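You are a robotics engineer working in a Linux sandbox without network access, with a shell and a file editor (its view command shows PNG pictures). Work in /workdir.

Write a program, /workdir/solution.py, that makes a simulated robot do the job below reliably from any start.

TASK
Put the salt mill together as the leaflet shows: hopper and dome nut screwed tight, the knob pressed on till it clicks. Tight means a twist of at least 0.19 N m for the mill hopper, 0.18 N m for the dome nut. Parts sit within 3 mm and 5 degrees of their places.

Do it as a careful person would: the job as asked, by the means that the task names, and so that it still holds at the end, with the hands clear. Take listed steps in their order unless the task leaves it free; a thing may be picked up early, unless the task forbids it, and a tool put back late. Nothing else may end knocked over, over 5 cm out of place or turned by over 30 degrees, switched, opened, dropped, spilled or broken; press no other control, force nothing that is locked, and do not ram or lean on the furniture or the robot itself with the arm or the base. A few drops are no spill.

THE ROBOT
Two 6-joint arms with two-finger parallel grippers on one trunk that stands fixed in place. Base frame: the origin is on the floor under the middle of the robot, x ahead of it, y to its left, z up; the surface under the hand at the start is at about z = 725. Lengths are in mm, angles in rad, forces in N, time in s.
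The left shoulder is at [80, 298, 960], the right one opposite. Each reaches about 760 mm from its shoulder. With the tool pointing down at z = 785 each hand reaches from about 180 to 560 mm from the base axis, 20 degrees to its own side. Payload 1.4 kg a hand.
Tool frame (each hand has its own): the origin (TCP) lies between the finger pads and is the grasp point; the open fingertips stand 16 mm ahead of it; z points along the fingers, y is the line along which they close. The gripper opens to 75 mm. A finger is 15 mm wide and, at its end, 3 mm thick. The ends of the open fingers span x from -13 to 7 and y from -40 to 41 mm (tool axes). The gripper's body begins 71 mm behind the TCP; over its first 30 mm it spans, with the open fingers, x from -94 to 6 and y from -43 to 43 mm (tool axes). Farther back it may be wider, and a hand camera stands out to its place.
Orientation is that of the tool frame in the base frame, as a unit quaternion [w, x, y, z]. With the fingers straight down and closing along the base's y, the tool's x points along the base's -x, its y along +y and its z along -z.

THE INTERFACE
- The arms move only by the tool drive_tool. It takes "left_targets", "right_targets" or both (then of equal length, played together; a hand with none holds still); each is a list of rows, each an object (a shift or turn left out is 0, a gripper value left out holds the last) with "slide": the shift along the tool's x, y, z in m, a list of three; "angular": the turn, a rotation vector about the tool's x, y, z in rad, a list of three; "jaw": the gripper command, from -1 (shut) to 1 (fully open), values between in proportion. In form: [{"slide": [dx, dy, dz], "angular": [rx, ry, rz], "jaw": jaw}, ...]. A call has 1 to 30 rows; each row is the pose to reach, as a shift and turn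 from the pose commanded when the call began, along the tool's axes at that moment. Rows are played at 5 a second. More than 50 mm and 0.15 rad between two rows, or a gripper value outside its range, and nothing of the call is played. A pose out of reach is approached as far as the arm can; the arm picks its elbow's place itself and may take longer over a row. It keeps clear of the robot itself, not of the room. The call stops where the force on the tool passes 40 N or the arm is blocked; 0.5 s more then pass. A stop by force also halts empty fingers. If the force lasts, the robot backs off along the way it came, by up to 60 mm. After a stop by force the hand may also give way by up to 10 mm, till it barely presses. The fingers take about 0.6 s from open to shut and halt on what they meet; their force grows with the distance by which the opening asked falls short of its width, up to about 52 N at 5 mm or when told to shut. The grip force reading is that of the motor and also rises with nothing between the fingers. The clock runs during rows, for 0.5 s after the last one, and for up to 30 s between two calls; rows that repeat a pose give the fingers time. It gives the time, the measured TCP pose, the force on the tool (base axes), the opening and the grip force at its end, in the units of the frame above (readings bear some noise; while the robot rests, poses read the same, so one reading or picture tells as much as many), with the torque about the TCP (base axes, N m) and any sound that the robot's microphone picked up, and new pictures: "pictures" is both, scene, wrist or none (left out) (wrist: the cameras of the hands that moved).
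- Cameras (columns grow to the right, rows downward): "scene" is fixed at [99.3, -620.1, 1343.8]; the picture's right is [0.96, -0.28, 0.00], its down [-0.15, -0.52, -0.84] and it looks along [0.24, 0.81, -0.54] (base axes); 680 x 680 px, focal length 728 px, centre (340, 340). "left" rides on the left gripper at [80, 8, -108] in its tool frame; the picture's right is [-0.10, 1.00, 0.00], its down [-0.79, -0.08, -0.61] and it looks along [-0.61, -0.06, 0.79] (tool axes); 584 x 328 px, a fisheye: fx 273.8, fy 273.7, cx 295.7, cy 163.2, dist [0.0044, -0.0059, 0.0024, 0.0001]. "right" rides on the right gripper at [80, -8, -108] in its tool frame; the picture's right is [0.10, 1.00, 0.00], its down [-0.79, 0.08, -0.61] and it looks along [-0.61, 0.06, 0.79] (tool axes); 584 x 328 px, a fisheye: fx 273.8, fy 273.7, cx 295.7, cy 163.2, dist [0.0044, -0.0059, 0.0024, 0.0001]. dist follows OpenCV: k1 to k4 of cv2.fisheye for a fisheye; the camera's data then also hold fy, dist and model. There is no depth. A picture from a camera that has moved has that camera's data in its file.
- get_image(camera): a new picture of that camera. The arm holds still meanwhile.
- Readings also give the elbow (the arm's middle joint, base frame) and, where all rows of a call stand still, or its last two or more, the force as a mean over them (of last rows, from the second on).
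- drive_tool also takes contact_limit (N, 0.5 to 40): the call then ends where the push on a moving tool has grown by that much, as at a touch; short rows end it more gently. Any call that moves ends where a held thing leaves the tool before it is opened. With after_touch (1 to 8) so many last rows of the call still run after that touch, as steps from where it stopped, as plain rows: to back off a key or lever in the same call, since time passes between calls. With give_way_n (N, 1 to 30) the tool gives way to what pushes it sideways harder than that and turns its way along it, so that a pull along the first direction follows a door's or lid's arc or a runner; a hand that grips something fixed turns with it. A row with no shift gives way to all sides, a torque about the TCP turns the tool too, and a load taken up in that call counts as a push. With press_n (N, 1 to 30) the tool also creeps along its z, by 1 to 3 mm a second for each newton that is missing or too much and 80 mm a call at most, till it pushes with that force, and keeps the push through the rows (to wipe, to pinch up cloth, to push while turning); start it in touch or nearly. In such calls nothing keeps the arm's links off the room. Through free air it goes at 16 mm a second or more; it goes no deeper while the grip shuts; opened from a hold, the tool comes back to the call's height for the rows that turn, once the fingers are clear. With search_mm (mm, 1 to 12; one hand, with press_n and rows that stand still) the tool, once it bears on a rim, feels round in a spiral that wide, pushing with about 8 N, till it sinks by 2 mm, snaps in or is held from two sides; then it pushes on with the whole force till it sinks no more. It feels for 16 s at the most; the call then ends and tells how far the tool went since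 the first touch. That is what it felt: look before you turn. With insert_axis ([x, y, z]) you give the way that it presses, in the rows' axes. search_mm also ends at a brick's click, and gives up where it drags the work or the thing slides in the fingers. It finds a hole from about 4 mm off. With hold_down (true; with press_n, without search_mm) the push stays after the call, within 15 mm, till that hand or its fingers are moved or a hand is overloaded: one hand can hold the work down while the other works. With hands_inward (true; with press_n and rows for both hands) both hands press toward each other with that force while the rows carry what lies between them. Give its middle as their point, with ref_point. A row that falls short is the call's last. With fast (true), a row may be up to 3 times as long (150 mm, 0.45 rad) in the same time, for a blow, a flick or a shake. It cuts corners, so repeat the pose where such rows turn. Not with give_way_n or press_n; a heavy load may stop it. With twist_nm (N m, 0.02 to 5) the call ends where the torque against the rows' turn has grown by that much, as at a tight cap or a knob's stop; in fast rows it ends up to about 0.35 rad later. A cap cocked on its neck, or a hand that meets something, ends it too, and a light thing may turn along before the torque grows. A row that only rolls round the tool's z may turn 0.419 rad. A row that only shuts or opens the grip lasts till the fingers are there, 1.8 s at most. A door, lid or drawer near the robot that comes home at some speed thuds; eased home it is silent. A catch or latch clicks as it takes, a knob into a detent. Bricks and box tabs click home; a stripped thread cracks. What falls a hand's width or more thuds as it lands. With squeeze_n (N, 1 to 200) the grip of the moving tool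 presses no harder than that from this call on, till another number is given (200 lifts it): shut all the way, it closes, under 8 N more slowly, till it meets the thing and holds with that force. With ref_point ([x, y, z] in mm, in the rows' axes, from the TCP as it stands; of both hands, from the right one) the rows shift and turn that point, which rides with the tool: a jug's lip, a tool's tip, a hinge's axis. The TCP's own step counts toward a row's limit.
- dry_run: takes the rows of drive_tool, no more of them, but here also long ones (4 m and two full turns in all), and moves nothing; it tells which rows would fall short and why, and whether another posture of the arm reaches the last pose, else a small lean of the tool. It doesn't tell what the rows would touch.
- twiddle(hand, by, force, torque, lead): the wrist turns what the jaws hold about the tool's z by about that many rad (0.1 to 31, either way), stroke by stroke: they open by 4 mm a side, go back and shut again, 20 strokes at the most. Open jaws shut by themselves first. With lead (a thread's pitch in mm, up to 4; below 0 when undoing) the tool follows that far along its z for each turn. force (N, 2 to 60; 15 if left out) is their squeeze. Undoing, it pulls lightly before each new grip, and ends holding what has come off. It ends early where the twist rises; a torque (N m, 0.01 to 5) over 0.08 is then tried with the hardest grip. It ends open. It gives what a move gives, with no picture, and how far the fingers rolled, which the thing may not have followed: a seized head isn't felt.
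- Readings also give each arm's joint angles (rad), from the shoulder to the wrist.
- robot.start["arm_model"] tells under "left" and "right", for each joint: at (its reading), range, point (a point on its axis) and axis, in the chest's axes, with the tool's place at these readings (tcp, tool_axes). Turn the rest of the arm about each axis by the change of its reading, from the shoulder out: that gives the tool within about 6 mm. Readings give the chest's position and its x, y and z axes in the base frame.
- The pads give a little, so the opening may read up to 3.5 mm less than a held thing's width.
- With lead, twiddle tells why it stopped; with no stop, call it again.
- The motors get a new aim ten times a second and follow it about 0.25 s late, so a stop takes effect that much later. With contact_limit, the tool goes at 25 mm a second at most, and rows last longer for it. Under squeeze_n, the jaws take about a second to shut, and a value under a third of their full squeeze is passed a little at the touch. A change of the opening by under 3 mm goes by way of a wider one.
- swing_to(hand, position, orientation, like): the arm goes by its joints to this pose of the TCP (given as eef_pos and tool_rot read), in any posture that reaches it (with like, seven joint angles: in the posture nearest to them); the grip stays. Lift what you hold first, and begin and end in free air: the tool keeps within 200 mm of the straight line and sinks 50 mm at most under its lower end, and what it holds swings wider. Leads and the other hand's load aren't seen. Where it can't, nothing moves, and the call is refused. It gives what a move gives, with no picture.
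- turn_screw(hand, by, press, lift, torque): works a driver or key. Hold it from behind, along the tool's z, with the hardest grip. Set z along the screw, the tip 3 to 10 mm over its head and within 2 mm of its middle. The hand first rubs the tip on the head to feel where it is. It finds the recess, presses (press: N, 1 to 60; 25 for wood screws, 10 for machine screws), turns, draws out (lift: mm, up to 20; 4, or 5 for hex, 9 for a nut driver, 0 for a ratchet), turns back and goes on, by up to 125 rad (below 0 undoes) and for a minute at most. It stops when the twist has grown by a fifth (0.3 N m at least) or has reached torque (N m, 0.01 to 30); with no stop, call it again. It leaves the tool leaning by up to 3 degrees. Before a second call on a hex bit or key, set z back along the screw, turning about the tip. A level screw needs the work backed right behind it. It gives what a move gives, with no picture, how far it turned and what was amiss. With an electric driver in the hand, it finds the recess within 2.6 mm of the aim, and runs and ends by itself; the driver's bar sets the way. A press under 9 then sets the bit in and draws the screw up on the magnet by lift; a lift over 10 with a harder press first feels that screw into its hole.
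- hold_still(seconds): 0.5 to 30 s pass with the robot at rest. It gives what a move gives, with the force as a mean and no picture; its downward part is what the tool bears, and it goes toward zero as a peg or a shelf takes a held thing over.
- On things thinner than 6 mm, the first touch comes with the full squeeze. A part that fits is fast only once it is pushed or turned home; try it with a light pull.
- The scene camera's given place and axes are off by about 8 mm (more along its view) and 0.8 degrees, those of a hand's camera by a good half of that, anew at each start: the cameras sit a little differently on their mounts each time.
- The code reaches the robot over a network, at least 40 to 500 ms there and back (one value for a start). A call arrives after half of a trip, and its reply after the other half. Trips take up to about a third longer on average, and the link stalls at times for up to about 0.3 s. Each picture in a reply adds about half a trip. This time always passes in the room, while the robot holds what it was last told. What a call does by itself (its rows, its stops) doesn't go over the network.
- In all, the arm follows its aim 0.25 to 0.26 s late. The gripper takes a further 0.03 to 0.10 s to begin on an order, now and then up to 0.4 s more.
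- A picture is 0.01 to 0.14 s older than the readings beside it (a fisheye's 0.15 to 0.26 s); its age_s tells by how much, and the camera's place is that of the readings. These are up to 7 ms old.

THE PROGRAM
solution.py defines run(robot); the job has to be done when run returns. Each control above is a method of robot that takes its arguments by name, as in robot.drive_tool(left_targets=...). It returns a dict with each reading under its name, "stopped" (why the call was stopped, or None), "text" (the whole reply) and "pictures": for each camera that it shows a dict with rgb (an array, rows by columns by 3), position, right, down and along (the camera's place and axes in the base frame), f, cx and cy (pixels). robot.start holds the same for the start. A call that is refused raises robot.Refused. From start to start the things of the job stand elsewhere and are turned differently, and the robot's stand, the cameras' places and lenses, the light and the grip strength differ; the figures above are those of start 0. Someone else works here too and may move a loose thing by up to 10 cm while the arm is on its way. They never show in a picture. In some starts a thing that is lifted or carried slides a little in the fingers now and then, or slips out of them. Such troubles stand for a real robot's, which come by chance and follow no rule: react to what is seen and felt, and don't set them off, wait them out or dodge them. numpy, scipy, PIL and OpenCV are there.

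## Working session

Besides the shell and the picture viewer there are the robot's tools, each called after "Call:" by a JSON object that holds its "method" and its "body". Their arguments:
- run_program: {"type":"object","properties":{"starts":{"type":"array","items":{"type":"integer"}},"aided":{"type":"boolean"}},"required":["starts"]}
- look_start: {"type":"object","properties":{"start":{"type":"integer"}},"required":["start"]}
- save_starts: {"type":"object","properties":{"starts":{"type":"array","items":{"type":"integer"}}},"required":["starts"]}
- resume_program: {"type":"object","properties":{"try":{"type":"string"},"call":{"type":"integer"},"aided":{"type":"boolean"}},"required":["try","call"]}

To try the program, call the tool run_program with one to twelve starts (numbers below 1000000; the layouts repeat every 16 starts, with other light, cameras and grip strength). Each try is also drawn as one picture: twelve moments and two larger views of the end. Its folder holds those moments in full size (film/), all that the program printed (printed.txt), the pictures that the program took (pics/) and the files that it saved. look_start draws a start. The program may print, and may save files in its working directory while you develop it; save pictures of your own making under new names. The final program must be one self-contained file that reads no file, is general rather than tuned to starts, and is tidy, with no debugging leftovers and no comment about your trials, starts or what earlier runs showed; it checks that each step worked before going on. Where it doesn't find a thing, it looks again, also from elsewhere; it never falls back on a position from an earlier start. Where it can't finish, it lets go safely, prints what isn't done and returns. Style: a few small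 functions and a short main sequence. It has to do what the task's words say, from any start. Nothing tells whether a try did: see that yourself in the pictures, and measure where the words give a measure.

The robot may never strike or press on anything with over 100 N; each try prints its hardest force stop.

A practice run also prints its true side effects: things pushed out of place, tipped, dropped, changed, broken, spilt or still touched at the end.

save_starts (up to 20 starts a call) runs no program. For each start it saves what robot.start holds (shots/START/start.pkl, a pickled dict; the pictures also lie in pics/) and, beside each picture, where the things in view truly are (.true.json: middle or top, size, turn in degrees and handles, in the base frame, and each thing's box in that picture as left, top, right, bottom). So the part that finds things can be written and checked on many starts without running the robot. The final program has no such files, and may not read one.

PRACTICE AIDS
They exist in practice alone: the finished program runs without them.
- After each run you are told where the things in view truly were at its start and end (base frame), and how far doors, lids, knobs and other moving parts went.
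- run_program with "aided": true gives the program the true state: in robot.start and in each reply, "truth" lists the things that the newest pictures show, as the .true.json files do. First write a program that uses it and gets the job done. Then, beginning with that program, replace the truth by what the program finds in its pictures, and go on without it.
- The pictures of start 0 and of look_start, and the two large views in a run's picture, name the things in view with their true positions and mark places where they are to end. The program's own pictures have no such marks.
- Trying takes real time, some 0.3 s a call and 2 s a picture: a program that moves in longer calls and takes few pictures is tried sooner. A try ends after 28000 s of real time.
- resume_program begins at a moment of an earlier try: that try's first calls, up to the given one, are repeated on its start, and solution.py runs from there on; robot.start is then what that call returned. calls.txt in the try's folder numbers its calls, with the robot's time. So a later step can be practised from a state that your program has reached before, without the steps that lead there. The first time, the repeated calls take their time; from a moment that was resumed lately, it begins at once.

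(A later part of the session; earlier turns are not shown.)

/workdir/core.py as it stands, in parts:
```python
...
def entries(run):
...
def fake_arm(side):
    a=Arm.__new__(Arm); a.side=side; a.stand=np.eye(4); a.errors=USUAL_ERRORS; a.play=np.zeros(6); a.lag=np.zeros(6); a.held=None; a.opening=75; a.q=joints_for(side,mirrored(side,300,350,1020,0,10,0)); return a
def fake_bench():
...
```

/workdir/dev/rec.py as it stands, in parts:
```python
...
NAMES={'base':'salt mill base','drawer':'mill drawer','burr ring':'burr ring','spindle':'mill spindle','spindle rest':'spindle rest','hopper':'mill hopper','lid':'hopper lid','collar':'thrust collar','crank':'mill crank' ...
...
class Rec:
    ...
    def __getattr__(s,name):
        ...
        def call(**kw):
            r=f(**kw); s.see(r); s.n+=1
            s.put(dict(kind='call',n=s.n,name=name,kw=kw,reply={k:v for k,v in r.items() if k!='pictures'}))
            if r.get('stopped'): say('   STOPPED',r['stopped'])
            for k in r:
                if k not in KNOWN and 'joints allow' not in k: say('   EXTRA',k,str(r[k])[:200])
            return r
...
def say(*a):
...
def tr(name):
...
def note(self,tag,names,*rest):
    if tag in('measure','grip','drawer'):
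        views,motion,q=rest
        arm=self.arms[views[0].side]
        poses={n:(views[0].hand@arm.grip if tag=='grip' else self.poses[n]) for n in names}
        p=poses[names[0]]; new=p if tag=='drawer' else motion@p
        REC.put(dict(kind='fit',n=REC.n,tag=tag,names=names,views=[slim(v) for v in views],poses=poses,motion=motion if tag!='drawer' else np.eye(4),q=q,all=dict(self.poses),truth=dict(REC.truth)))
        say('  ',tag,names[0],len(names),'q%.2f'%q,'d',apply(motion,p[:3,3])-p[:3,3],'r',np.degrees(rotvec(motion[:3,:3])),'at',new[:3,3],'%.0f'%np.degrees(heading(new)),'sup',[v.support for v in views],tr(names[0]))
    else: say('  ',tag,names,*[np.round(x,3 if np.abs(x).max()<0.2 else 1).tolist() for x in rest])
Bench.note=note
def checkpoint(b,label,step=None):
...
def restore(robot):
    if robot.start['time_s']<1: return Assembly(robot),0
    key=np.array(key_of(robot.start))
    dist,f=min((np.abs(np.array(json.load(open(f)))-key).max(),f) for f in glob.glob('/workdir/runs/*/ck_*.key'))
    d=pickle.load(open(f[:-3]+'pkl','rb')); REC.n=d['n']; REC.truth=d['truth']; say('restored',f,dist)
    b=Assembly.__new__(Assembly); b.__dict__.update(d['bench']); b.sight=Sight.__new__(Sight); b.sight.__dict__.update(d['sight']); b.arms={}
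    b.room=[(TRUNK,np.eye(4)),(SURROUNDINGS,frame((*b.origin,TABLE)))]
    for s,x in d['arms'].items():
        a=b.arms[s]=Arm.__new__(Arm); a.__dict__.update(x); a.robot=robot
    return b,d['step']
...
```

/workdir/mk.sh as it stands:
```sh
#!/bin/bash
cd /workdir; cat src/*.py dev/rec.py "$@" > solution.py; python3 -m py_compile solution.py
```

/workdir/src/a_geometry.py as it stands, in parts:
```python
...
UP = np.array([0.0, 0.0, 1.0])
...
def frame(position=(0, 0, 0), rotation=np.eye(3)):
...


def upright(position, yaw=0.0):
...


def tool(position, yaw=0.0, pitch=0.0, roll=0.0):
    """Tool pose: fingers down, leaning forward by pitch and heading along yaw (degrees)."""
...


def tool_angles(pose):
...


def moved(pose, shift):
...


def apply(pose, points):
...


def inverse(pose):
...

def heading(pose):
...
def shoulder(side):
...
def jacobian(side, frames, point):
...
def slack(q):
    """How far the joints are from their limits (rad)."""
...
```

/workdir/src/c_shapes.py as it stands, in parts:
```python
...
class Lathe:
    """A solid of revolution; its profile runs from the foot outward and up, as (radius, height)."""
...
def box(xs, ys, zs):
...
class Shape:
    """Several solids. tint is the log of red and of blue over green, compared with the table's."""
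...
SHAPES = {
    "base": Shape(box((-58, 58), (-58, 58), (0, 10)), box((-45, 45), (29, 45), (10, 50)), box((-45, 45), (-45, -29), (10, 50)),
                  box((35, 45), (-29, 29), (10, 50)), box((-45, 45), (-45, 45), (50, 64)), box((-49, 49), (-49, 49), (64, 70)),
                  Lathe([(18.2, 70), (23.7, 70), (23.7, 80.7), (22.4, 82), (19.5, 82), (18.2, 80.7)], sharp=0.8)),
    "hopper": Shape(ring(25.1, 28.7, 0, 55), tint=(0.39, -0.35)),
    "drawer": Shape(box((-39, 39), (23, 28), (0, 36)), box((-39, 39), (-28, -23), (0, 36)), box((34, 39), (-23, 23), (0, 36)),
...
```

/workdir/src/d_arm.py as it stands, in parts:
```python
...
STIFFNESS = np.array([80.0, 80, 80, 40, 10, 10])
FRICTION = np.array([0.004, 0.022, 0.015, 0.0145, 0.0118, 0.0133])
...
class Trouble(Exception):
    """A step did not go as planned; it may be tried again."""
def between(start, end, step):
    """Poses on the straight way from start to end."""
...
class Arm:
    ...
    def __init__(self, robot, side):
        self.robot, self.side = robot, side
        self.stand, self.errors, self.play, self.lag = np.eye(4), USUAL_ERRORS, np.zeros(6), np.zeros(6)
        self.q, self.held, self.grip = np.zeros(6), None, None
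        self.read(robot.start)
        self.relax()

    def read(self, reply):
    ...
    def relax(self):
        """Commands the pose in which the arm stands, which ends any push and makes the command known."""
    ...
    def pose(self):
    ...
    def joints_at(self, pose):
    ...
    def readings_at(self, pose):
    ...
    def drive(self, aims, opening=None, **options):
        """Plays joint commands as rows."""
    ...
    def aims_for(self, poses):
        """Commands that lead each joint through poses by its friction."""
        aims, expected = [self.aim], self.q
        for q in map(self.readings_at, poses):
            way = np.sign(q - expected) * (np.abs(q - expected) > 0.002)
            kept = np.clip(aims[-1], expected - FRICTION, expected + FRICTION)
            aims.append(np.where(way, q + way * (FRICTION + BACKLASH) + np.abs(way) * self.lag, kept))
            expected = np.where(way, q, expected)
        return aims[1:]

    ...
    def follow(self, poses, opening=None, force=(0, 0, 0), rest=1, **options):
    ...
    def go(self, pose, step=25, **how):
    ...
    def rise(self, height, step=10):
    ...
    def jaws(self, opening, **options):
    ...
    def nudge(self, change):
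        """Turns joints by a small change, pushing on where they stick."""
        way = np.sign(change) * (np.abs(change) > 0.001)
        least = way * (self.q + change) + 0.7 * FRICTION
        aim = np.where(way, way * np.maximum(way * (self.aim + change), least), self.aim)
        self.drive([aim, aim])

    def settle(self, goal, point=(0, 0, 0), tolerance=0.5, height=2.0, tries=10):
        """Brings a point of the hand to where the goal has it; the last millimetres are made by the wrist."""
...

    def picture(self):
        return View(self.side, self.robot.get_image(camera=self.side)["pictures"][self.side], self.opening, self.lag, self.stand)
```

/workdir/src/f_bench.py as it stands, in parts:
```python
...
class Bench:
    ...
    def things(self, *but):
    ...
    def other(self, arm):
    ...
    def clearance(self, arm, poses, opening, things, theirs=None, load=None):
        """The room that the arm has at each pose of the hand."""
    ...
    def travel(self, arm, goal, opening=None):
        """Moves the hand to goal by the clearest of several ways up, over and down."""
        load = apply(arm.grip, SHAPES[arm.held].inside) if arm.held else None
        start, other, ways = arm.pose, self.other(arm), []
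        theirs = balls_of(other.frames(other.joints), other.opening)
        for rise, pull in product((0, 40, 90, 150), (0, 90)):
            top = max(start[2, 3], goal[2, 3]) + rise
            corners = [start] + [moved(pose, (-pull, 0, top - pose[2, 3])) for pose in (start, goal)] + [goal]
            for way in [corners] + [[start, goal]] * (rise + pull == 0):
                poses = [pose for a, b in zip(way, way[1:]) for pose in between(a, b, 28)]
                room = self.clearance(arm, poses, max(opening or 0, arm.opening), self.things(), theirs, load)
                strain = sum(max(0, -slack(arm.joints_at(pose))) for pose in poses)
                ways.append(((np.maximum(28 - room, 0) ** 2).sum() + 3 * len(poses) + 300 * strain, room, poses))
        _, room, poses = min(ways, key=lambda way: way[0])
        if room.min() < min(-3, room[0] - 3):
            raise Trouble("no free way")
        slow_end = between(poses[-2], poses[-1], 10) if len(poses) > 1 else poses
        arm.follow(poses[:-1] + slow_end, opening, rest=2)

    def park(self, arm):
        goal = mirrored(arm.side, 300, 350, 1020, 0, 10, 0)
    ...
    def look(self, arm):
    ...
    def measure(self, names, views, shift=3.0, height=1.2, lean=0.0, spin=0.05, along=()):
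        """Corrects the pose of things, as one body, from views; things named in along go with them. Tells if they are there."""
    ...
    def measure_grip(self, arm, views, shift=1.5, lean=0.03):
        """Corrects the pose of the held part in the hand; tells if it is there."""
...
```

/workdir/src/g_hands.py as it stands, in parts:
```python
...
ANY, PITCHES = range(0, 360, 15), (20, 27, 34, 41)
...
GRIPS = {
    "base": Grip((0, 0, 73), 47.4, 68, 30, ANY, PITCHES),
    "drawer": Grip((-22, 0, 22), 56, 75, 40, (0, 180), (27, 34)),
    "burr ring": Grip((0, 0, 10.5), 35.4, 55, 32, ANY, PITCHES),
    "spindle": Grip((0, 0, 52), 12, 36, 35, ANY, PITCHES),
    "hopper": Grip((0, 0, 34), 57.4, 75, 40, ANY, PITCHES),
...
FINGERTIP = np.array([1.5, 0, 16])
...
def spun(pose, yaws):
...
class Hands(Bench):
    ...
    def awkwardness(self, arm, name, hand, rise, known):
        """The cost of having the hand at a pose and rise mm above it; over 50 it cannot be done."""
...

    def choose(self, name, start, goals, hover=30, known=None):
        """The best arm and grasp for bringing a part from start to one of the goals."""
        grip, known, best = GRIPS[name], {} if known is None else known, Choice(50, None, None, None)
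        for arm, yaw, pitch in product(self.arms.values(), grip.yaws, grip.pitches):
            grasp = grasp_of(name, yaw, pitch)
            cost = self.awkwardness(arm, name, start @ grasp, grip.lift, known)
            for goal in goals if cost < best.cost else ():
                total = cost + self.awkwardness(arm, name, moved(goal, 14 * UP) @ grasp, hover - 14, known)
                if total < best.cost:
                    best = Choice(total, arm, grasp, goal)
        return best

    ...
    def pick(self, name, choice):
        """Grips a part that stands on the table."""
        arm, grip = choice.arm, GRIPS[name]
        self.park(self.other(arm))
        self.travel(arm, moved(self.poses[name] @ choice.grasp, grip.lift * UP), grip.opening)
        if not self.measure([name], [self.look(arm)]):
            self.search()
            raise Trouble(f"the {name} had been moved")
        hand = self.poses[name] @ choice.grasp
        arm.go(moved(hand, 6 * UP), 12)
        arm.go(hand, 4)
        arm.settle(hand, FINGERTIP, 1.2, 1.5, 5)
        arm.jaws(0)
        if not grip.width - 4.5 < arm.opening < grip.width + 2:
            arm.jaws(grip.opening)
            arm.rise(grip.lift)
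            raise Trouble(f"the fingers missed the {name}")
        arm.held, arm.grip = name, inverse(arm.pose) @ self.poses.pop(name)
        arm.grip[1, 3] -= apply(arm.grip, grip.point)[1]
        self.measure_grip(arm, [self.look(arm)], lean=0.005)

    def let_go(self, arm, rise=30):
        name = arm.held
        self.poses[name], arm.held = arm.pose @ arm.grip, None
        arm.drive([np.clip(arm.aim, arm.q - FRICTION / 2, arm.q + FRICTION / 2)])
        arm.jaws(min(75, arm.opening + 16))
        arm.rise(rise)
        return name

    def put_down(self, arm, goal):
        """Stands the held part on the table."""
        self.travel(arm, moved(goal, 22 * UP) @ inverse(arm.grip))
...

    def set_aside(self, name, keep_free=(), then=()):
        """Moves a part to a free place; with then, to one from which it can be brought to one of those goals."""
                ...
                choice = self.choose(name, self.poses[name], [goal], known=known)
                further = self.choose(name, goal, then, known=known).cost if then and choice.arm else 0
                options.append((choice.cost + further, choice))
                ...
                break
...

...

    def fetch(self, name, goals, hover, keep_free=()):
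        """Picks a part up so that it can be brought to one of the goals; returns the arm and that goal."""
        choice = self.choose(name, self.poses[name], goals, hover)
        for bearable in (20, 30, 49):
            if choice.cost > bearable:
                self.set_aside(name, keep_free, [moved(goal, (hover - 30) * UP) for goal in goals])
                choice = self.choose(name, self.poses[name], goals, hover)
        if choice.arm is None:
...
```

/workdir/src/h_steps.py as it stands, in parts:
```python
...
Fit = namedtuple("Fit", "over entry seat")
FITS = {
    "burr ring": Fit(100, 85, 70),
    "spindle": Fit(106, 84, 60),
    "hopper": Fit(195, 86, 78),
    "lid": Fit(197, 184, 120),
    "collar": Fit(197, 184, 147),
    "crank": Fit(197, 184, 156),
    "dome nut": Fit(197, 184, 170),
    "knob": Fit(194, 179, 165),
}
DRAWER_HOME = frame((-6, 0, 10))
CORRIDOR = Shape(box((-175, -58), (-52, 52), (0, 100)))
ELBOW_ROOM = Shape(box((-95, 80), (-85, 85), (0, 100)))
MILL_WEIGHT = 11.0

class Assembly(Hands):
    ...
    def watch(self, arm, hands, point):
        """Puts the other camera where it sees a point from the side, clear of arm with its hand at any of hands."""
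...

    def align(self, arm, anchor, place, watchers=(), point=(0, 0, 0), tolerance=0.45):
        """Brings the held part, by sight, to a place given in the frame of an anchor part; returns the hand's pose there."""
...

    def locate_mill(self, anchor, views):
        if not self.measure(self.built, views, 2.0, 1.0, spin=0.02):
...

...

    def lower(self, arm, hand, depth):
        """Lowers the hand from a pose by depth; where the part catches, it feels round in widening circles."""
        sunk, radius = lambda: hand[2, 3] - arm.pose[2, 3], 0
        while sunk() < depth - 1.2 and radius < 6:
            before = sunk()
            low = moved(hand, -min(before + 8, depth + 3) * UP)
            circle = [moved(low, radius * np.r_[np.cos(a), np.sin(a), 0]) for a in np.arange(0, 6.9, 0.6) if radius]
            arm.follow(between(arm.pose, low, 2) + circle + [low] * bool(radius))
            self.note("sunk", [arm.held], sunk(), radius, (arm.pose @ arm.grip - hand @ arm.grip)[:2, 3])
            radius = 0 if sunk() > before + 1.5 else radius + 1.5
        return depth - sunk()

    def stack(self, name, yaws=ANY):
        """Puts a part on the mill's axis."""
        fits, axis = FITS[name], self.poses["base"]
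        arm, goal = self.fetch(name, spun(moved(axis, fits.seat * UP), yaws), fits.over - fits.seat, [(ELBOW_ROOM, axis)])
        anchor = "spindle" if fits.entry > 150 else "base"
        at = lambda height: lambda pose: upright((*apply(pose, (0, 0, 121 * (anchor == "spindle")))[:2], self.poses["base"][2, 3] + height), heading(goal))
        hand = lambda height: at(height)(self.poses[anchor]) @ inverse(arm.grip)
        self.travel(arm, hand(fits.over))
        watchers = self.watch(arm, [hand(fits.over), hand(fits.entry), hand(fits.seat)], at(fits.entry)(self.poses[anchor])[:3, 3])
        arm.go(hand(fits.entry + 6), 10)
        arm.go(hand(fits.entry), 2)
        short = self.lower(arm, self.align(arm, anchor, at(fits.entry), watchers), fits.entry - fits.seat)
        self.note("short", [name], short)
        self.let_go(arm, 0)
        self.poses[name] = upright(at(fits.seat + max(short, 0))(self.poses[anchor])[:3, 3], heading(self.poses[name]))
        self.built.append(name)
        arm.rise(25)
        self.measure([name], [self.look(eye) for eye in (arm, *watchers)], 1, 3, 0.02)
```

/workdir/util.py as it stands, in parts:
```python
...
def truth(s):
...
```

```bash
cd /workdir; python3 - <<'E'
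def sub(p,a,b):
    s=open(p).read(); assert a in s,(p,a); open(p,'w').write(s.replace(a,b))
c='/workdir/src/c_shapes.py'; s=open(c).read(); a=s.index('    "base": Shape('); b=s.index('    "hopper": Shape')
open(c,'w').write(s[:a]+'''    "base": Shape(box((-57.2, 57.2), (-57.2, 57.2), (0, 11.3)), box((-44.6, 44.6), (29.4, 44.6), (11.3, 51)),
                  box((-44.6, 44.6), (-44.6, -29.4), (11.3, 51)), box((35, 44.6), (-29.4, 29.4), (11.3, 51)),
                  box((-44.6, 44.6), (-44.6, 44.6), (51, 65.5)), box((-49.6, 49.6), (-49.6, 49.6), (65.5, 71.3)),
                  Lathe([(18.2, 71.3), (24, 71.3), (24, 80.4), (22.7, 81.7), (19.5, 81.7), (18.2, 80.4)], sharp=0.8)),
'''+s[b:])
E
cat > dev/x3.py <<'E'
def main(robot):
    b,k=restore(robot)
    a=b.arms['left']; b.park(b.arms['right'])
    rng=np.random.default_rng(0); tip=lambda p:apply(p,FINGERTIP)
    for trial in range(5):
        g=tool((400+rng.normal()*15,110+rng.normal()*15,900+rng.normal()*10),-rng.uniform(10,50),rng.uniform(20,30))
        if trial==0: b.travel(a,g)
        for v,(amps,hold) in enumerate(((np.linspace(1.7,0.6,10),1),(np.linspace(1.5,0.7,6),2),(np.linspace(2.2,0.2,14),1))):
            a.go(moved(g,(rng.normal()*5,rng.normal()*5,20)),12); a.go(g,4); out=[tip(a.pose)-tip(g)]
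            way=np.sign(a.readings_at(moved(g,5*UP))-a.readings_at(g)); way[[0,4,5]]=[1,-1,1]
            c=np.zeros(6)
            for it in range(3):
                q=a.readings_at(g)
                a.drive([q+c+way*FRICTION*amp*(-1)**i for i,amp in enumerate(amps) for _ in range(hold)]+[q+c])
                e=a.readings_at(g)-a.q; c+=e; out.append(tip(a.pose)-tip(g))
            say('V',v,*out,'c',(1e3*c).round())
    checkpoint(b,'dither',k)
E
./mk.sh dev/x3.py
```

```text
(no output)
```

Call:
{"method": "resume_program", "body": {"try": "011_start3", "call": 276, "aided": true}}

```text
start 3: the program ran to its end; ended at 853 s after 78 calls; force stops 0; side effects: none; picture: runs/012_start3/film.png
truly, at the start (base frame, mm): mill drawer middle [377.0, 130.0, 746.0], turned -90.0 degrees; burr ring middle [521.0, 164.0, 735.0], turned -93.0 degrees; mill spindle middle [442.0, 223.0, 791.0], turned -79.0 degrees; hopper lid middle [363.0, -94.0, 737.0], turned -114.0 degrees; thrust collar middle [537.0, -201.0, 729.0], turned -24.0 degrees; mill crank middle [426.0, -209.0, 735.0], turned 19.0 degrees; mill hopper middle [354.0, 215.0, 752.0], turned 5.0 degrees; dome nut middle [304.0, 60.0, 735.0], turned -65.0 degrees; crank knob middle [326.0, -189.0, 742.0], turned -23.0 degrees; ale bottle middle [415.0, 440.0, 828.0], turned -82.0 degrees; handle end cap middle [330.0, 395.0, 734.0], turned -90.0 degrees; ale bottle middle [415.0, 340.0, 828.0], turned -104.0 degrees; ale bottle middle [520.0, 440.0, 828.0], turned -70.0 degrees; ale bottle middle [520.0, 340.0, 828.0], turned -95.0 degrees; caddy base middle [465.0, 615.0, 736.0], turned -90.0 degrees; salt mill base middle [500.0, 5.0, 766.0], turned -90.0 degrees
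truly, at the end (base frame, mm): mill drawer middle [454.0, 23.0, 758.0], turned -86.0 degrees; burr ring middle [473.0, 24.0, 807.0], turned -69.0 degrees; mill spindle middle [474.0, 23.0, 847.0], turned -102.0 degrees; hopper lid middle [363.0, -94.0, 737.0], turned -114.0 degrees; thrust collar middle [537.0, -201.0, 729.0], turned -24.0 degrees; mill crank middle [426.0, -209.0, 735.0], turned 19.0 degrees; mill hopper middle [354.0, 215.0, 752.0], turned 5.0 degrees; dome nut middle [304.0, 60.0, 735.0], turned -65.0 degrees; crank knob middle [326.0, -189.0, 742.0], turned -23.0 degrees; salt mill base middle [473.0, 23.0, 766.0], turned -86.0 degrees; spindle rest middle [440.0, 224.0, 733.0], turned -79.0 degrees; ale bottle middle [415.0, 340.0, 828.0], turned -104.0 degrees; ale bottle middle [520.0, 340.0, 828.0], turned -95.0 degrees; leaflet middle [676.0, -2.0, 830.0], turned -92.0 degrees; ale bottle middle [415.0, 440.0, 828.0], turned -82.0 degrees; handle end cap middle [330.0, 395.0, 734.0], turned -90.0 degrees
[354 853s] CHECKPOINT dither call 354 real 263 cpu 4
[354 853s] END real 263 cpu 4
```

```bash
cd /workdir; cut -c1-190 runs/012_start3/trace.txt
```

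```text
[276 616s] restored /workdir/runs/011_start3/ck_276.key 5.7000000000000455
[283 641s] V 0 [ 0.5  1.7 -2.8] [-3.3  2.7 -5.1] [ 1.9 -0.9  1. ] [ 1.6 -0.9  3. ] c [ 4. -1. -4.  5.  5.  1.]
[288 655s] V 1 [-0.   0.2 -1.3] [ 0.1  0.5 -1. ] [-1.3  2.2 -2.9] [ 0.3 -0.9  1.9] c [ 3. -1. -6.  2.  0. -3.]
[293 672s] V 2 [-1.8  0.4 -3.1] [-2.3  0.4 -3.3] [ 0.7 -1.6  1.9] [-0.6 -0.4 -0.1] c [-4. -2. -2. -2.  3. -5.]
[298 686s] V 0 [-1.9 -0.7 -3. ] [-1.8 -0.8 -2.9] [-1.1  0.9 -1. ] [-0.1  0.5  0.4] c [-3. -3. -8.  0. -0.  5.]
[303 700s] V 1 [ 1.   1.6 -3.4] [-0.1  1.5 -4.4] [-1.1  1.1  2.6] [ 1.5 -1.2  2.5] c [ 2. -0.  4. -7. -1.  5.]
[308 717s] V 2 [ 1.4  1.8 -2.7] [ 1.2  0.7 -1.5] [0.5 0.4 2.1] [-1.7  0.9 -3.2] c [ 2. -6. -1. -2. -3.  2.]
[313 731s] V 0 [ 0.3  0.7 -3.1] [ 0.8  1.2 -3.5] [-1.8  1.1  0.6] [ 2.2 -1.4  4.2] c [ 6.  3.  1.  2.  8. 10.]
[318 746s] V 1 [-0.2  0.6 -3.3] [-0.4  0.9 -1. ] [ 0.3  1.  -0.7] [0.  0.6 0.9] c [ 7.  1. -4.  0.  4.  2.]
[323 762s] V 2 [-0.2  1.4 -2.7] [-0.2  0.6 -1.3] [-1.4  0.6 -1. ] [ 1.4 -0.6  3.1] c [ 2.  1.  3. -6.  2.  1.]
[328 776s] V 0 [ 0.   1.5 -2.2] [ 0.3  1.4 -2. ] [0.9 0.  1.2] [-0.7  0.  -0.7] c [ 3. -5.  2. -2. -2. -1.]
[333 790s] V 1 [-0.4  2.5 -2.2] [-1.4  1.1  1.5] [ 1.3 -0.5 -2.8] [-0.2 -0.2 -2.5] c [ -1. -12.   3.  -3.  -4.  -0.]
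[338 807s] V 2 [ 2.1  2.5 -2.5] [ 1.   0.7 -2.3] [-2.2  0.2 -0.2] [-0.5 -0.2  1. ] c [-1.  0. -5. -2. -2. -2.]
[343 820s] V 0 [-0.7  0.5 -2.2] [-0.4  0.3  0.4] [-0.4  0.2  0.4] [ 0.8 -0.5  1.5] c [-1.  7. -1. -1. -3.  1.]
[348 835s] V 1 [-0.3 -0.6 -2.8] [-2.1  2.1 -3.4] [ 2.1 -0.6  2. ] [ 1.1 -0.2 -0.2] c [ 4. -2. -4.  7.  0. -0.]
[353 851s] V 2 [-1.  -0.6 -2.4] [-0.2  0.7 -4.4] [-0.6  0.3 -0. ] [ 0.6 -0.2  5. ] c [ 4.  1.  1. -3.  6.  5.]
[354 853s] CHECKPOINT dither call 354 real 263 cpu 4
[354 853s] END real 263 cpu 4
```

```bash
cd /workdir; python3 -c "
from core import *
for e in entries('011_start3'):
    if e['kind']=='call' and 336<=e['n']<=344:
        t=[t for t in e['reply'].get('truth') or [] if t['name']=='mill hopper']
        print(e['n'],e['name'],t and (t[0]['centre'],t[0]['tilt'],t[0]['yaw']))
for e in entries('011_start3'):
    if e['kind']=='call' and e['n'] in(57,58,59,60): print(e['n'],[ (t['centre']) for t in e['reply'].get('truth') or [] if t['name']=='mill drawer'])
"; ls runs | tail -3; git -C /workdir status 2>&1 | head -1
```

```text
336 drive_tool ([472.0, 23.0, 842.0], 1, -23.0)
337 drive_tool ([472.0, 23.0, 842.0], 1, -23.0)
338 drive_tool ([469.0, 21.0, 835.0], 1, -23.0)
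339 drive_tool ([469.0, 21.0, 835.0], 1, -23.0)
340 drive_tool ([468.0, 21.0, 832.0], 6, -24.0)
341 drive_tool ([468.0, 21.0, 832.0], 6, -24.0)
342 drive_tool ([468.0, 21.0, 832.0], 6, -24.0)
343 get_image ([468.0, 21.0, 832.0], 6, -24.0)
344 get_image ([468.0, 21.0, 832.0], 6, -24.0)
57 [[378.0, 130.0, 746.0]]
58 [[378.0, 130.0, 746.0]]
59 [[376.0, 130.0, 770.0]]
60 [[371.0, 7.0, 798.0]]
010_start3
011_start3
012_start3
bash: line 96: git: command not found
```

```bash
cd /workdir; python3 - <<'E'
def sub(p,a,b):
    s=open(p).read(); assert a in s,(p,a); open(p,'w').write(s.replace(a,b))
d='/workdir/src/d_arm.py'; h='/workdir/src/h_steps.py'
sub(d,'''    def picture(self):''','''    def feel(self, force, width):
        """Lets the robot press straight down and feel round for a hole."""
        reply = self.robot.drive_tool(**{f"{self.side}_targets": [{"slide": [0, 0, 0]}] * 5}, press_n=force, search_mm=width,
                                      insert_axis=(-self.pose[2, :3]).tolist())
        self.read(reply)
        self.relax()

    def wrench(self, moving):
        """The force (N) and the torque about the TCP (N m) that the hand exerts, after its joints have moved that way."""
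        frames = self.frames(self.joints)
        slopes = jacobian(self.side, frames, frames[6, :3, 3]) / [[1000], [1000], [1000], [1], [1], [1]]
        return np.linalg.solve(slopes.T, STIFFNESS * (self.aim - self.q - np.sign(moving) * FRICTION))

    def picture(self):''')
s=open(h).read(); a=s.index('FITS = {'); b=s.index('CORRIDOR =')
s=s[:a]+'''FITS = {
    "burr ring": Fit(102, 86, 71.5),
    "spindle": Fit(108, 86, 61.5),
    "hopper": Fit(197, 86, 78),
    "lid": Fit(199, 187, 121.5),
    "collar": Fit(199, 187, 148.5),
    "crank": Fit(199, 187, 157.5),
    "dome nut": Fit(199, 187, 172),
    "knob": Fit(196, 182, 167),
}
DRAWER_HOME = frame((-5.6, 0, 11.5))
'''+s[b:]
open(h,'w').write(s)
E
cat > dev/x4.py <<'E'
def tt(name):
    t=REC.truth[NAMES[name]]; return '%s(%s y%s t%s z%s)'%(name,t['centre'][:2],t['yaw'],t['tilt'],t['foot_top_z'][0])
def put(b,name,yaws=ANY):
    fits, axis = FITS[name], b.poses["base"]
    arm, goal = b.fetch(name, spun(moved(axis, fits.seat * UP), yaws), fits.over - fits.seat, [(ELBOW_ROOM, axis)])
    anchor = "spindle" if fits.entry > 150 else "base"
    at = lambda height: lambda pose: upright((*apply(pose, (0, 0, 121 * (anchor == "spindle")))[:2], b.poses["base"][2, 3] + height), heading(goal))
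    hand = lambda height: at(height)(b.poses[anchor]) @ inverse(arm.grip)
    b.travel(arm, hand(fits.over))
    watchers = b.watch(arm, [hand(fits.over), hand(fits.entry), hand(fits.seat)], at(fits.entry)(b.poses[anchor])[:3, 3])
    arm.go(hand(fits.entry + 8), 10)
    views=[b.look(e) for e in (arm,*watchers)]; b.locate_mill(anchor,views); b.measure_grip(arm,views)
    arm.go(hand(fits.entry), 2); arm.settle(hand(fits.entry),arm.grip[:3,3],1.0,2,3)
    rel=lambda:(arm.pose@arm.grip)[:3,3]-at(0)(b.poses[anchor])[:3,3]
    say('before feel',rel(),tt(name)); arm.feel(6,5); say('after feel',rel(),tt(name)); say('  ',REC.texts[-2][-400:].split('chest axes')[-1][55:])
    return arm,watchers,at,anchor
def strokes(b,name,z,n,lim,squeeze):
    axis=b.poses['base']; P=lambda yaw,pitch,z:tool((*axis[:2,3],axis[2,3]+z),yaw,pitch)@frame(-FINGERTIP)
    best=None; op=GRIPS[name].opening
    for arm in b.arms.values():
        for pitch in (15,20,25):
            Y=np.arange(-130,131,10); ps=[P(y,pitch,z) for y in Y]
            ok=(b.clearance(arm,ps,op,b.things(name))>4)&np.array([slack(arm.joints_at(p))>0.12 for p in ps])
            runs=[r for r in np.split(Y,np.nonzero(np.diff(ok))[0]+1) if ok[Y==r[0]][0]]
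            for r in runs:
                sc=min(r[-1]-r[0],120)-pitch
                if best is None or sc>best[0]: best=(sc,arm,pitch,r)
    _,arm,pitch,r=best; mid=(r[0]+r[-1])/2; half=min(60,(r[-1]-r[0])/2); say('strokes',arm.side,pitch,r[0],r[-1])
    b.park(b.other(arm)); b.travel(arm,P(mid+half,pitch,z+25),op); b.look(arm)
    for k in range(n):
        arm.go(P(mid+half,pitch,z),6); arm.settle(P(mid+half,pitch,z),FINGERTIP,1.5,2,3); arm.jaws(0,squeeze_n=squeeze)
        say('grip',arm.opening,tt(name))
        for y0,y1 in zip(np.linspace(mid+half,mid-half,4),np.linspace(mid+half,mid-half,4)[1:]):
            ps=[P(y,pitch,z-1) for y in np.linspace(y0,y1,9)[1:]]; mv=arm.joints_at(ps[-1])-arm.joints_at(ps[-2])
            try: arm.follow(ps,force=(0,0,-2),twist_nm=lim)
            except Trouble as e: say('  stop',e,tt(name)); return arm,P,pitch,mid,half
            say('   w %s tz %.2f'%(arm.wrench(mv)[:3],arm.wrench(mv)[5]),'rep %.2f'%REC.last[arm.side+'_torque'][2],'lead',(1e3*(arm.aim-arm.q)).round(),'yaw %.0f/%.0f'%(tool_angles(arm.pose)[0],y1),apply(arm.pose,FINGERTIP)-axis[:3,3],tt(name))
        arm.jaws(op); arm.follow([P(y,pitch,z) for y in np.linspace(mid-half,mid+half,17)[1:]])
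    return arm,P,pitch,mid,half
def main(robot):
    b,k=restore(robot)
    arm,watchers,at,anchor=put(b,'hopper')
    b.let_go(arm,0); b.poses['hopper']=at(79)(b.poses[anchor]); b.built.append('hopper'); arm.rise(25)
    b.measure(['hopper'],[b.look(e) for e in (arm,*watchers)],1,3,0.02)
    checkpoint(b,'hopper on',7)
    arm,P,pitch,mid,half=strokes(b,'hopper',79+40,10,0.15,20)
    checkpoint(b,'strokes',7)
E
sed -i 's/s.t=r.get(.time_s.,s.t); s.last=r/s.t=r.get("time_s",s.t); s.last=r; s.texts=(s.__dict__.get("texts",[])+[r.get("text","")])[-5:]/' dev/rec.py; ./mk.sh dev/x4.py
```

```text
(no output)
```

Call:
{"method": "resume_program", "body": {"try": "011_start3", "call": 276, "aided": true}}

```text
start 3: the program ran to its end; ended at 848 s after 89 calls; force stops 0; side effects: mill hopper is still touched; picture: runs/013_start3/film.png
truly, at the start (base frame, mm): mill drawer middle [377.0, 130.0, 746.0], turned -90.0 degrees; burr ring middle [521.0, 164.0, 735.0], turned -93.0 degrees; mill spindle middle [442.0, 223.0, 791.0], turned -79.0 degrees; hopper lid middle [363.0, -94.0, 737.0], turned -114.0 degrees; thrust collar middle [537.0, -201.0, 729.0], turned -24.0 degrees; mill crank middle [426.0, -209.0, 735.0], turned 19.0 degrees; mill hopper middle [354.0, 215.0, 752.0], turned 5.0 degrees; dome nut middle [304.0, 60.0, 735.0], turned -65.0 degrees; crank knob middle [326.0, -189.0, 742.0], turned -23.0 degrees; ale bottle middle [415.0, 440.0, 828.0], turned -82.0 degrees; handle end cap middle [330.0, 395.0, 734.0], turned -90.0 degrees; ale bottle middle [415.0, 340.0, 828.0], turned -104.0 degrees; ale bottle middle [520.0, 440.0, 828.0], turned -70.0 degrees; ale bottle middle [520.0, 340.0, 828.0], turned -95.0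 degrees; caddy base middle [465.0, 615.0, 736.0], turned -90.0 degrees; salt mill base middle [500.0, 5.0, 766.0], turned -90.0 degrees
truly, at the end (base frame, mm): mill drawer middle [454.0, 23.0, 758.0], turned -87.0 degrees; mill spindle middle [473.0, 23.0, 847.0], turned -103.0 degrees; hopper lid middle [363.0, -94.0, 737.0], turned -114.0 degrees; thrust collar middle [537.0, -201.0, 729.0], turned -24.0 degrees; mill crank middle [426.0, -209.0, 735.0], turned 19.0 degrees; mill hopper middle [473.0, 23.0, 825.0], turned -138.0 degrees; dome nut middle [304.0, 60.0, 735.0], turned -65.0 degrees; crank knob middle [326.0, -189.0, 742.0], turned -23.0 degrees; salt mill base middle [473.0, 23.0, 766.0], turned -87.0 degrees; leaflet middle [676.0, -2.0, 830.0], turned -92.0 degrees; spindle rest middle [440.0, 224.0, 733.0], turned -79.0 degrees; ale bottle middle [520.0, 340.0, 828.0], turned -95.0 degrees; ale bottle middle [415.0, 340.0, 828.0], turned -104.0 degrees; serving bowl middle [735.0, -165.0, 1105.0], turned 90.0 degrees; handle end cap middle [330.0, 395.0, 734.0], turned -90.0 degrees; linen tray middle [598.0, -487.0, 762.0], turned -90.0 degrees
[300 684s] CHECKPOINT hopper on call 300 real 148 cpu 7
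[365 848s] CHECKPOINT strokes call 365 real 427 cpu 10
[365 848s] END real 427 cpu 10
```

```bash
cd /workdir; cut -c1-230 runs/013_start3/trace.txt
```

```text
[276 616s] restored /workdir/runs/011_start3/ck_276.key 5.7000000000000455
[279 627s]    measure hopper 1 q0.68 d [-0.7 -1.1 -0.9] r [ 0. -0.  0.] at [350.3 206.2 723.6] -0 sup [37] true([354.0, 215.0] y5.0 t0 z725.0)
[285 636s]    grip hopper 1 q0.66 d [ 0.6  1.5 -1. ] r [ 0.2 -0.7  0. ] at [351.3 207.6 722.7] -0 sup [35] true([354.0, 215.0] y5.0 t0 z725.0)
[289 649s]    measure base 4 q0.52 d [-1.3 -0.9  0. ] r [-0.  -0.   0.4] at [465.6  12.8 724.7] 2 sup [85] true([473.0, 23.0] y-86.0 t0 z725.0)
[289 649s]    grip hopper 1 q0.78 d [2.  1.1 2.5] r [ 1.2 -2.1 -0. ] at [464.4  11.6 815.4] -29 sup [85] true([470.0, 20.0] y-24.0 t1 z816.0)
[292 656s] before feel [ 0.6  0.2 86.4] hopper([472.0, 22.0] y-23.0 t1 z810.0)
[293 675s]    EXTRA the right tool went since the first touch [1.0, 1.8, -1.8]
[294 676s] after feel [11.4 10.7 80.9] hopper([478.0, 29.0] y-24.0 t1 z807.0)
[294 676s]    .0001, 1.0]]
[299 682s]    measure hopper 1 q0.70 d [3.1 2.2 0.2] r [-1.8  4.9  0. ] at [468.7  14.9 804. ] -28 sup [117] true([478.0, 25.0] y-24.0 t6 z801.0)
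[300 684s] CHECKPOINT hopper on call 300 real 148 cpu 7
[300 684s] strokes left 15 -120 50
[307 705s] grip 57.2 hopper([477.0, 26.0] y-24.0 t6 z801.0)
[308 710s]    w [-3.5  3.8 -4.8] tz -0.07 rep 0.07 lead [-10.  -9.  26. -25. -13. -12.] yaw -15/-15 [ -2.    0.5 119.2] hopper([475.0, 22.0] y-65.0 t6 z801.0)
[309 713s]    w [ 5.8 -3.6 -1.3] tz -0.05 rep 0.11 lead [ -5.  40. -14.  11. -20. -15.] yaw -55/-55 [ -2.6   0.8 118.2] hopper([474.0, 21.0] y-104.0 t6 z801.0)
[310 715s]    w [-7.2  3.9 -5.5] tz 0.22 rep 0.12 lead [ -1.  34.  -3.   4. -10. -17.] yaw -95/-95 [ -0.9   1.3 119.4] hopper([473.0, 21.0] y-144.0 t5 z801.0)
[317 729s] grip 57.1 hopper([473.0, 23.0] y-144.0 t0 z803.0)
[318 734s]    w [-2.8  2.  -1.6] tz -0.06 rep 0.10 lead [ -3. -19.  21. -14. -11. -17.] yaw -15/-15 [ -1.7   0.3 113.4] hopper([473.0, 23.0] y177.0 t0 z803.0)
[319 736s]    w [-1.5  1.7 -1.1] tz -0.06 rep 0.08 lead [ -7.  25. -10.  16. -17. -19.] yaw -55/-55 [ -2.    0.1 113.2] hopper([473.0, 23.0] y137.0 t0 z803.0)
[320 739s]    w [-17.3  11.5  -5.9] tz 0.38 rep 0.11 lead [ -6.  17.   2.   7. -18. -15.] yaw -95/-95 [ -1.1   0.3 112.7] hopper([473.0, 23.0] y97.0 t0 z802.0)
[326 752s] grip 57.3 hopper([473.0, 23.0] y97.0 t0 z802.0)
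[327 756s]    w [-16.9  11.7  -7.6] tz -0.20 rep 0.09 lead [ -0. -20.  38. -26. -13. -14.] yaw -15/-15 [ -0.2  -0.1 117. ] hopper([473.0, 23.0] y57.0 t0 z802.0)
[328 759s]    w [-5.9  4.8 -3.7] tz -0.06 rep 0.10 lead [ -7.  28.  -3.  12. -20. -22.] yaw -55/-55 [ -1.4  -0.8 115.7] hopper([473.0, 23.0] y17.0 t0 z802.0)
[329 762s]    w [-19.9  13.8  -8.4] tz 0.45 rep 0.12 lead [ -9.  22.   7.   3. -19. -17.] yaw -95/-95 [ -1.4  -1.  116.2] hopper([473.0, 23.0] y-23.0 t0 z801.0)
[336 775s] grip 57.4 hopper([473.0, 23.0] y-23.0 t0 z801.0)
[337 779s]    w [-3.9  2.9 -3. ] tz -0.07 rep 0.12 lead [ -4. -15.  24. -18. -13. -15.] yaw -15/-15 [ -1.3   0.1 116. ] hopper([473.0, 23.0] y-63.0 t0 z801.0)
[338 782s]    w [-2.8  2.6 -2.5] tz -0.05 rep 0.08 lead [ -6.  29.  -7.  13. -20. -19.] yaw -55/-55 [ -1.4  -0.  115.9] hopper([473.0, 23.0] y-103.0 t0 z801.0)
[339 784s]    w [11.9 -7.1  2.8] tz -0.38 rep 0.09 lead [ -5.  35. -21.  24. -13. -18.] yaw -95/-95 [ -1.1  -0.  115.5] hopper([473.0, 23.0] y-143.0 t0 z800.0)
[346 798s] grip 56.8 hopper([473.0, 23.0] y-143.0 t0 z800.0)
[347 801s]    w [ 6.1 -5.9  0.7] tz 0.08 rep 0.12 lead [  3.  -7.  15.  -6. -14. -14.] yaw -15/-15 [  0.1  -0.3 117.7] hopper([473.0, 23.0] y177.0 t0 z800.0)
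[348 804s]    w [ 4.6 -3.5  0.1] tz -0.15 rep 0.14 lead [ -1.  35. -13.  22. -15. -22.] yaw -55/-55 [ -0.7  -1.6 117.5] hopper([473.0, 23.0] y138.0 t0 z800.0)
[349 807s]    w [-2.9  2.6 -2.7] tz 0.05 rep 0.15 lead [ -7.  31.  -6.  14. -13. -16.] yaw -95/-95 [ -1.1  -1.4 117.1] hopper([473.0, 23.0] y97.0 t0 z799.0)
[353 816s] grip 57.0 hopper([473.0, 23.0] y97.0 t0 z799.0)
[354 820s]    w [11.4 -8.2  2.9] tz 0.14 rep 0.10 lead [ -5.  -5.  11.   3. -15. -15.] yaw -15/-15 [  1.3  -0.8 117.7] hopper([473.0, 23.0] y57.0 t0 z799.0)
[355 823s]    w [ 1.1  0.3 -0.8] tz -0.12 rep 0.12 lead [ -8.  33.  -8.  24. -13. -22.] yaw -55/-55 [  0.4  -2.8 117.6] hopper([473.0, 23.0] y17.0 t0 z799.0)
[356 826s]    w [-7.1  5.4 -3.7] tz 0.09 rep 0.12 lead [ -7.  28.  -2.  15.  -5. -22.] yaw -95/-95 [ -1.3  -3.2 117. ] hopper([473.0, 23.0] y-23.0 t0 z798.0)
[360 835s] grip 56.9 hopper([473.0, 23.0] y-23.0 t0 z798.0)
[361 840s]    w [ 2.3 -1.5 -0.5] tz 0.04 rep 0.11 lead [ -5. -10.  21.  -5. -15. -14.] yaw -15/-15 [  1.5  -0.9 117.9] hopper([473.0, 23.0] y-64.0 t0 z798.0)
[362 842s]    w [-7.7  6.1 -4. ] tz -0.01 rep 0.10 lead [ -7.  28.   1.  16. -15. -20.] yaw -55/-55 [  0.7  -2.7 117.9] hopper([473.0, 23.0] y-104.0 t0 z798.0)
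[363 845s]    STOPPED stopped in row 8 (left hand): the torque grew by the amount asked; the commanded pose is now the measured one
[363 845s]    EXTRA stopped in row 8 (left hand) the torque grew by the amount asked; the commanded pose is now the measured one
[364 846s]   stop stopped in row 8 (left hand): the torque grew by the amount asked; the commanded pose is now the measured one hopper([473.0, 23.0] y-138.0 t0 z797.0)
[365 848s] CHECKPOINT strokes call 365 real 427 cpu 10
[365 848s] END real 427 cpu 10
```

```bash
cd /workdir; python3 - <<'E'
def sub(p,a,b):
    s=open(p).read(); assert a in s,(p,a); open(p,'w').write(s.replace(a,b))
def cut(p,a,b,new):
    s=open(p).read(); i=s.index(a); j=s.index(b,i) if b else len(s); open(p,'w').write(s[:i]+new+s[j:])
d='/workdir/src/d_arm.py'; h='/workdir/src/h_steps.py'; f='/workdir/src/f_bench.py'; g='/workdir/src/g_hands.py'
cut(d,'    def feel(','    def picture','''    def learn_sag(self, before):
        """After a free move from the joint angles before, notes where the middle of each joint's friction lies."""
        way = np.sign(self.q - before) * (np.abs(self.q - before) > 0.012)
        lead = (self.aim - self.q - way * FRICTION - self.sag).clip(-0.012, 0.012)
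        self.sag = self.sag + np.abs(way) * lead * [0, 0.2, 0.2, 0.15, 0, 0]

''')
sub(d,"self.q, self.held, self.grip = np.zeros(6), None, None","self.q, self.sag, self.held, self.grip = np.zeros(6), np.zeros(6), None, None")
sub(d,"kept = np.clip(aims[-1], expected - FRICTION, expected + FRICTION)","kept = np.clip(aims[-1], expected + self.sag - FRICTION, expected + self.sag + FRICTION)")
sub(d,"np.where(way, q + way * (FRICTION","np.where(way, q + self.sag + way * (FRICTION")
sub(d,"least = way * (self.q + change) + 0.7 * FRICTION","least = way * (self.q + self.sag + change) + 0.7 * FRICTION")
sub(f,'''        arm.follow(poses[:-1] + slow_end, opening, rest=2)
''','''        arm.follow(poses[:-1] + slow_end, opening, rest=2)
        arm.learn_sag(arm.readings_at(([start] + poses)[-2]))
''')
sub(g,"arm.drive([np.clip(arm.aim, arm.q - FRICTION / 2, arm.q + FRICTION / 2)])","arm.drive([arm.q + arm.sag + np.clip(arm.aim - arm.q - arm.sag, -FRICTION / 2, FRICTION / 2)])")
sub(g,"        arm.jaws(0)\n","        arm.jaws(0, squeeze_n=200)\n")
sub(g,"def choose(self, name, start, goals, hover=30, known=None):","def choose(self, name, start, goals, hover=30, known=None, sweep=(0,)):")
sub(g,"total = cost + self.awkwardness(arm, name, moved(goal, 14 * UP) @ grasp, hover - 14, known)","total = cost + max(self.awkwardness(arm, name, moved(pose, 14 * UP) @ grasp, hover - 14, known) for pose in spun(goal, sweep))")
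sub(g,"def set_aside(self, name, keep_free=(), then=()):","def set_aside(self, name, keep_free=(), then=(), sweep=(0,)):")
sub(g,"self.choose(name, goal, then, known=known).cost","self.choose(name, goal, then, 30, known, sweep).cost")
sub(g,"def fetch(self, name, goals, hover, keep_free=()):","def fetch(self, name, goals, hover, keep_free=(), sweep=(0,)):")
sub(g,"self.choose(name, self.poses[name], goals, hover)","self.choose(name, self.poses[name], goals, hover, sweep=sweep)")
sub(g,"for goal in goals])\n                choice","for goal in goals], sweep)\n                choice")
cut(h,'    def align(','    def locate_mill','')
cut(h,'FITS = {','DRAWER_HOME','''FITS = {
    "burr ring": Fit(104, 85, 72.5),
    "spindle": Fit(110, 85, 62.5),
    "hopper": Fit(199, 85, 78),
    "lid": Fit(201, 186, 122),
    "collar": Fit(201, 186, 146),
    "crank": Fit(201, 186, 155),
    "dome nut": Fit(201, 186, 172),
    "knob": Fit(196, 179, 167),
}
''')
cut(h,'    def lower(',None,'''    def lower(self, arm, hand, depth):
        """Lowers the hand from a pose by depth; where the part catches, it feels round. Returns what is missing."""
        foot, radius = lambda: ((hand - arm.pose) @ arm.grip)[:3, 3], 0
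        while foot()[2] < depth - 0.7 and radius < 6:
            before = foot()[2]
            low = moved(hand, -min(before + (5 if before < 8 or radius else 10), depth + 3) * UP)
            spiral = [moved(low, radius * (1 - a / 26) * np.r_[np.cos(a), np.sin(a), 0]) for a in np.arange(0, 13, 0.8) if radius]
            arm.follow(between(arm.pose, low, 2.5) + spiral + [low] * bool(radius), force=-1.0 * UP * bool(radius))
            self.note("sunk", [arm.held], foot(), radius)
            radius = 0 if foot()[2] > before + 1.5 else radius + 1.5
        return depth - foot()[2]

    def target(self, name):
        """The point on the table under the place of a part."""
        anchor, point = ("crank", (70, 0, 20)) if name == "knob" else ("spindle", (0, 0, 121)) if FITS[name].entry > 150 else ("base", (0, 0, 0))
        return anchor, np.r_[apply(self.poses[anchor], point)[:2], self.poses["base"][2, 3]]

    def offer(self, name, yaws=ANY, sweep=(0,)):
        """Fetches a part and holds it just over its place, as both cameras see it; returns the arm, its way and the watchers."""
        fits, (anchor, spot) = FITS[name], self.target(name)
        arm, goal = self.fetch(name, spun(upright(spot + fits.seat * UP, heading(self.poses["base"])), yaws), fits.over - fits.seat,
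                               [(ELBOW_ROOM, self.poses["base"])], sweep)
        hand = lambda height, yaw=0: upright(self.target(name)[1] + height * UP, heading(goal) + yaw) @ inverse(arm.grip)
        self.travel(arm, hand(fits.over))
        watchers = self.watch(arm, [hand(fits.over), hand(fits.entry), hand(fits.seat)], spot + fits.entry * UP)
        arm.go(hand(fits.entry + 7), 10)
        for _ in range(2):
            views = [self.look(eye) for eye in (arm, *watchers)]
            self.locate_mill(anchor, views)
            if not self.measure_grip(arm, views):
                raise Trouble(f"the {name} is not seen in the hand")
            arm.go(hand(fits.entry), 2)
            arm.settle(hand(fits.entry), arm.grip[:3, 3], 0.8, 2, 4)
            self.note("offered", [name], ((hand(fits.entry) - arm.pose) @ arm.grip)[:3, 3])
        return arm, hand, watchers

    def leave(self, arm, watchers):
        """Lets go of a part on the mill and tells at what height it is seen."""
        name = self.let_go(arm, 25)
        self.poses[name] = upright((*self.target(name)[1][:2], self.poses[name][2, 3]), heading(self.poses[name]))
        self.built.append(name)
        self.measure([name], [self.look(eye) for eye in (arm, *watchers)], 1, 3, 0.02)
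        return self.poses[name][2, 3] - self.poses["base"][2, 3]

    def stack(self, name):
        arm, hand, watchers = self.offer(name)
        self.note("short", [name], self.lower(arm, hand(FITS[name].entry), FITS[name].entry - FITS[name].seat))
        self.note("height", [name], self.leave(arm, watchers))

    def strokes(self, name, height):
        """An arm, its poses round a part on the mill's axis by heading, and the headings that a stroke can span."""
        options, spot, yaws = [], self.target(name)[1], np.arange(-130, 131, 10)
        for arm, pitch in product(self.arms.values(), (15, 20, 25, 30)):
            hand = lambda yaw, rise=0, pitch=pitch: tool(spot + (height + rise) * UP, yaw, pitch) @ frame(-FINGERTIP)
            free = self.clearance(arm, list(map(hand, yaws)), GRIPS[name].opening, self.things(name)) > 4
            free &= [slack(arm.joints_at(hand(yaw))) > 0.12 for yaw in yaws]
            ahead = np.degrees(np.arctan2(*(spot - shoulder(arm.side))[1::-1]))
            span = [min(60, np.abs(yaws - ahead)[~free & (sign * (yaws - ahead) > -10)].min(initial=99) - 10) for sign in (-1, 1)]
            options.append((sum(span) - 2 * pitch - 99 * (min(span) < 12), arm, hand, ahead + span[1], ahead, ahead - span[0]))
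        return max(options, key=lambda option: option[0])[1:]

    def tighten(self, arm, hand, yaw):
        """Turns on in small steps; tells if the torque that the wrist's springs show has reached TIGHT."""
        arm.go(hand(yaw - 2), 2)
        for _ in range(25):
            frames = arm.frames(arm.joints)
            share = np.linalg.solve(jacobian(arm.side, frames, apply(frames[6], FINGERTIP)), -np.eye(6)[5])
            torque = (share * STIFFNESS * (arm.aim - arm.q - np.sign(share) * FRICTION))[4:].sum()
            self.note("torque", [], torque, tool_angles(arm.pose)[0], share * 100, (arm.aim - arm.q) * 1000)
            if torque > TIGHT:
                return True
            arm.drive([arm.aim + share * np.clip((TIGHT + 0.08 - torque) / STIFFNESS[5], 0.012, 0.03)] * 2)
        return False

    def screw(self, name, height, squeeze):
        """Runs a part down its thread with light strokes, then tightens it."""
        arm, hand, first, ahead, last = self.strokes(name, height)
        opening, start = GRIPS[name].opening, first
        self.note("strokes", [name], first, ahead, last, tool_angles(hand(0)))
        self.park(self.other(arm))
        self.travel(arm, hand(first, 25), opening)
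        self.look(arm)
        for _ in range(20):
            arm.go(hand(start), 6)
            arm.settle(hand(start), FINGERTIP, 1.5, 2, 3)
            arm.jaws(0, squeeze_n=squeeze if start == first else 200)
            if start == first:
                try:
                    arm.follow([hand(yaw, -1) for yaw in np.arange(first - 6, last - 1, -6)], force=-2 * UP, twist_nm=0.15)
                except Trouble:
                    start = ahead + 10
                self.note("stroke", [name], arm.opening)
            elif self.tighten(arm, hand, start):
                break
            else:
                start = first
            self.ease(arm, opening)
        else:
            raise Trouble(f"the {name} does not get tight")
        self.ease(arm, opening)
        arm.rise(30)
''')
sub(h,"MILL_WEIGHT = 11.0","MILL_WEIGHT, TIGHT = 11.0, 0.36")
cut(g,'    def let_go(','    def put_down','''    def ease(self, arm, opening):
        """Takes the push off the hand, then opens it."""
        arm.drive([arm.q + arm.sag + np.clip(arm.aim - arm.q - arm.sag, -FRICTION / 2, FRICTION / 2)])
        arm.jaws(opening)

    def let_go(self, arm, rise=30):
        name = arm.held
        self.poses[name], arm.held = arm.pose @ arm.grip, None
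        self.ease(arm, min(75, arm.opening + 16))
        arm.rise(rise)
        return name

''')
r='/workdir/dev/rec.py'
sub(r,"a.__dict__.update(x); a.robot=robot","a.sag=np.zeros(6); a.__dict__.update(x); a.robot=robot")
sub(r,"np.abs(x).max()<0.2 else 1).tolist() for x in rest])","np.abs(x).max()<0.7 else 1).tolist() for x in rest],*[tr(n) for n in names])")
sub(r,"and 'joints allow' not in k","and 'joints allow' not in k and not k.startswith('stopped')")
sub('/workdir/core.py',"a.held=None; a.opening=75;","a.held=None; a.sag=np.zeros(6); a.opening=75;")
E
cat > dev/x5.py <<'E'
def main(robot):
    b,k=restore(robot)
    a=b.arms['left']; b.ease(a,75); a.rise(30)
    b.poses['hopper']=upright((*b.poses['base'][:2,3],b.poses['base'][2,3]+71.5))
    b.screw('hopper',72+42,8); checkpoint(b,'hopper tight',8)
    b.stack('lid'); checkpoint(b,'lid',9)
    b.stack('collar'); checkpoint(b,'collar',10)
    arm,hand,watchers=b.offer('crank',[-90,-60,-120],(-35,35))
    short=b.lower(arm,hand(186),186-171)
    checkpoint(b,'crank on tip',10)
    for yaw in list(range(0,-36,-7))+list(range(-28,36,7)):
        z=(arm.pose@arm.grip)[2,3]-b.poses['base'][2,3]
        if z<166: break
        arm.go(hand(z-5,np.radians(yaw)),2,force=-1*UP); say('hex',yaw,z,tr('crank'),tr('spindle'))
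    yaw=np.radians(yaw)
    b.note('short',['crank'],b.lower(arm,hand(166,yaw),166-155))
    for y in (20,-20,0):
        try: arm.follow([hand(154,v) for v in np.linspace(yaw,np.radians(y),12)],twist_nm=0.15); yaw=np.radians(y)
        except Trouble: break
        say('turn',y,tr('crank'),tr('spindle'),tr('collar'))
    b.note('height',['crank'],b.leave(arm,watchers)); checkpoint(b,'crank',11)
    b.stack('dome nut'); checkpoint(b,'nut on',12)
E
./mk.sh dev/x5.py
```

```text
(no output)
```

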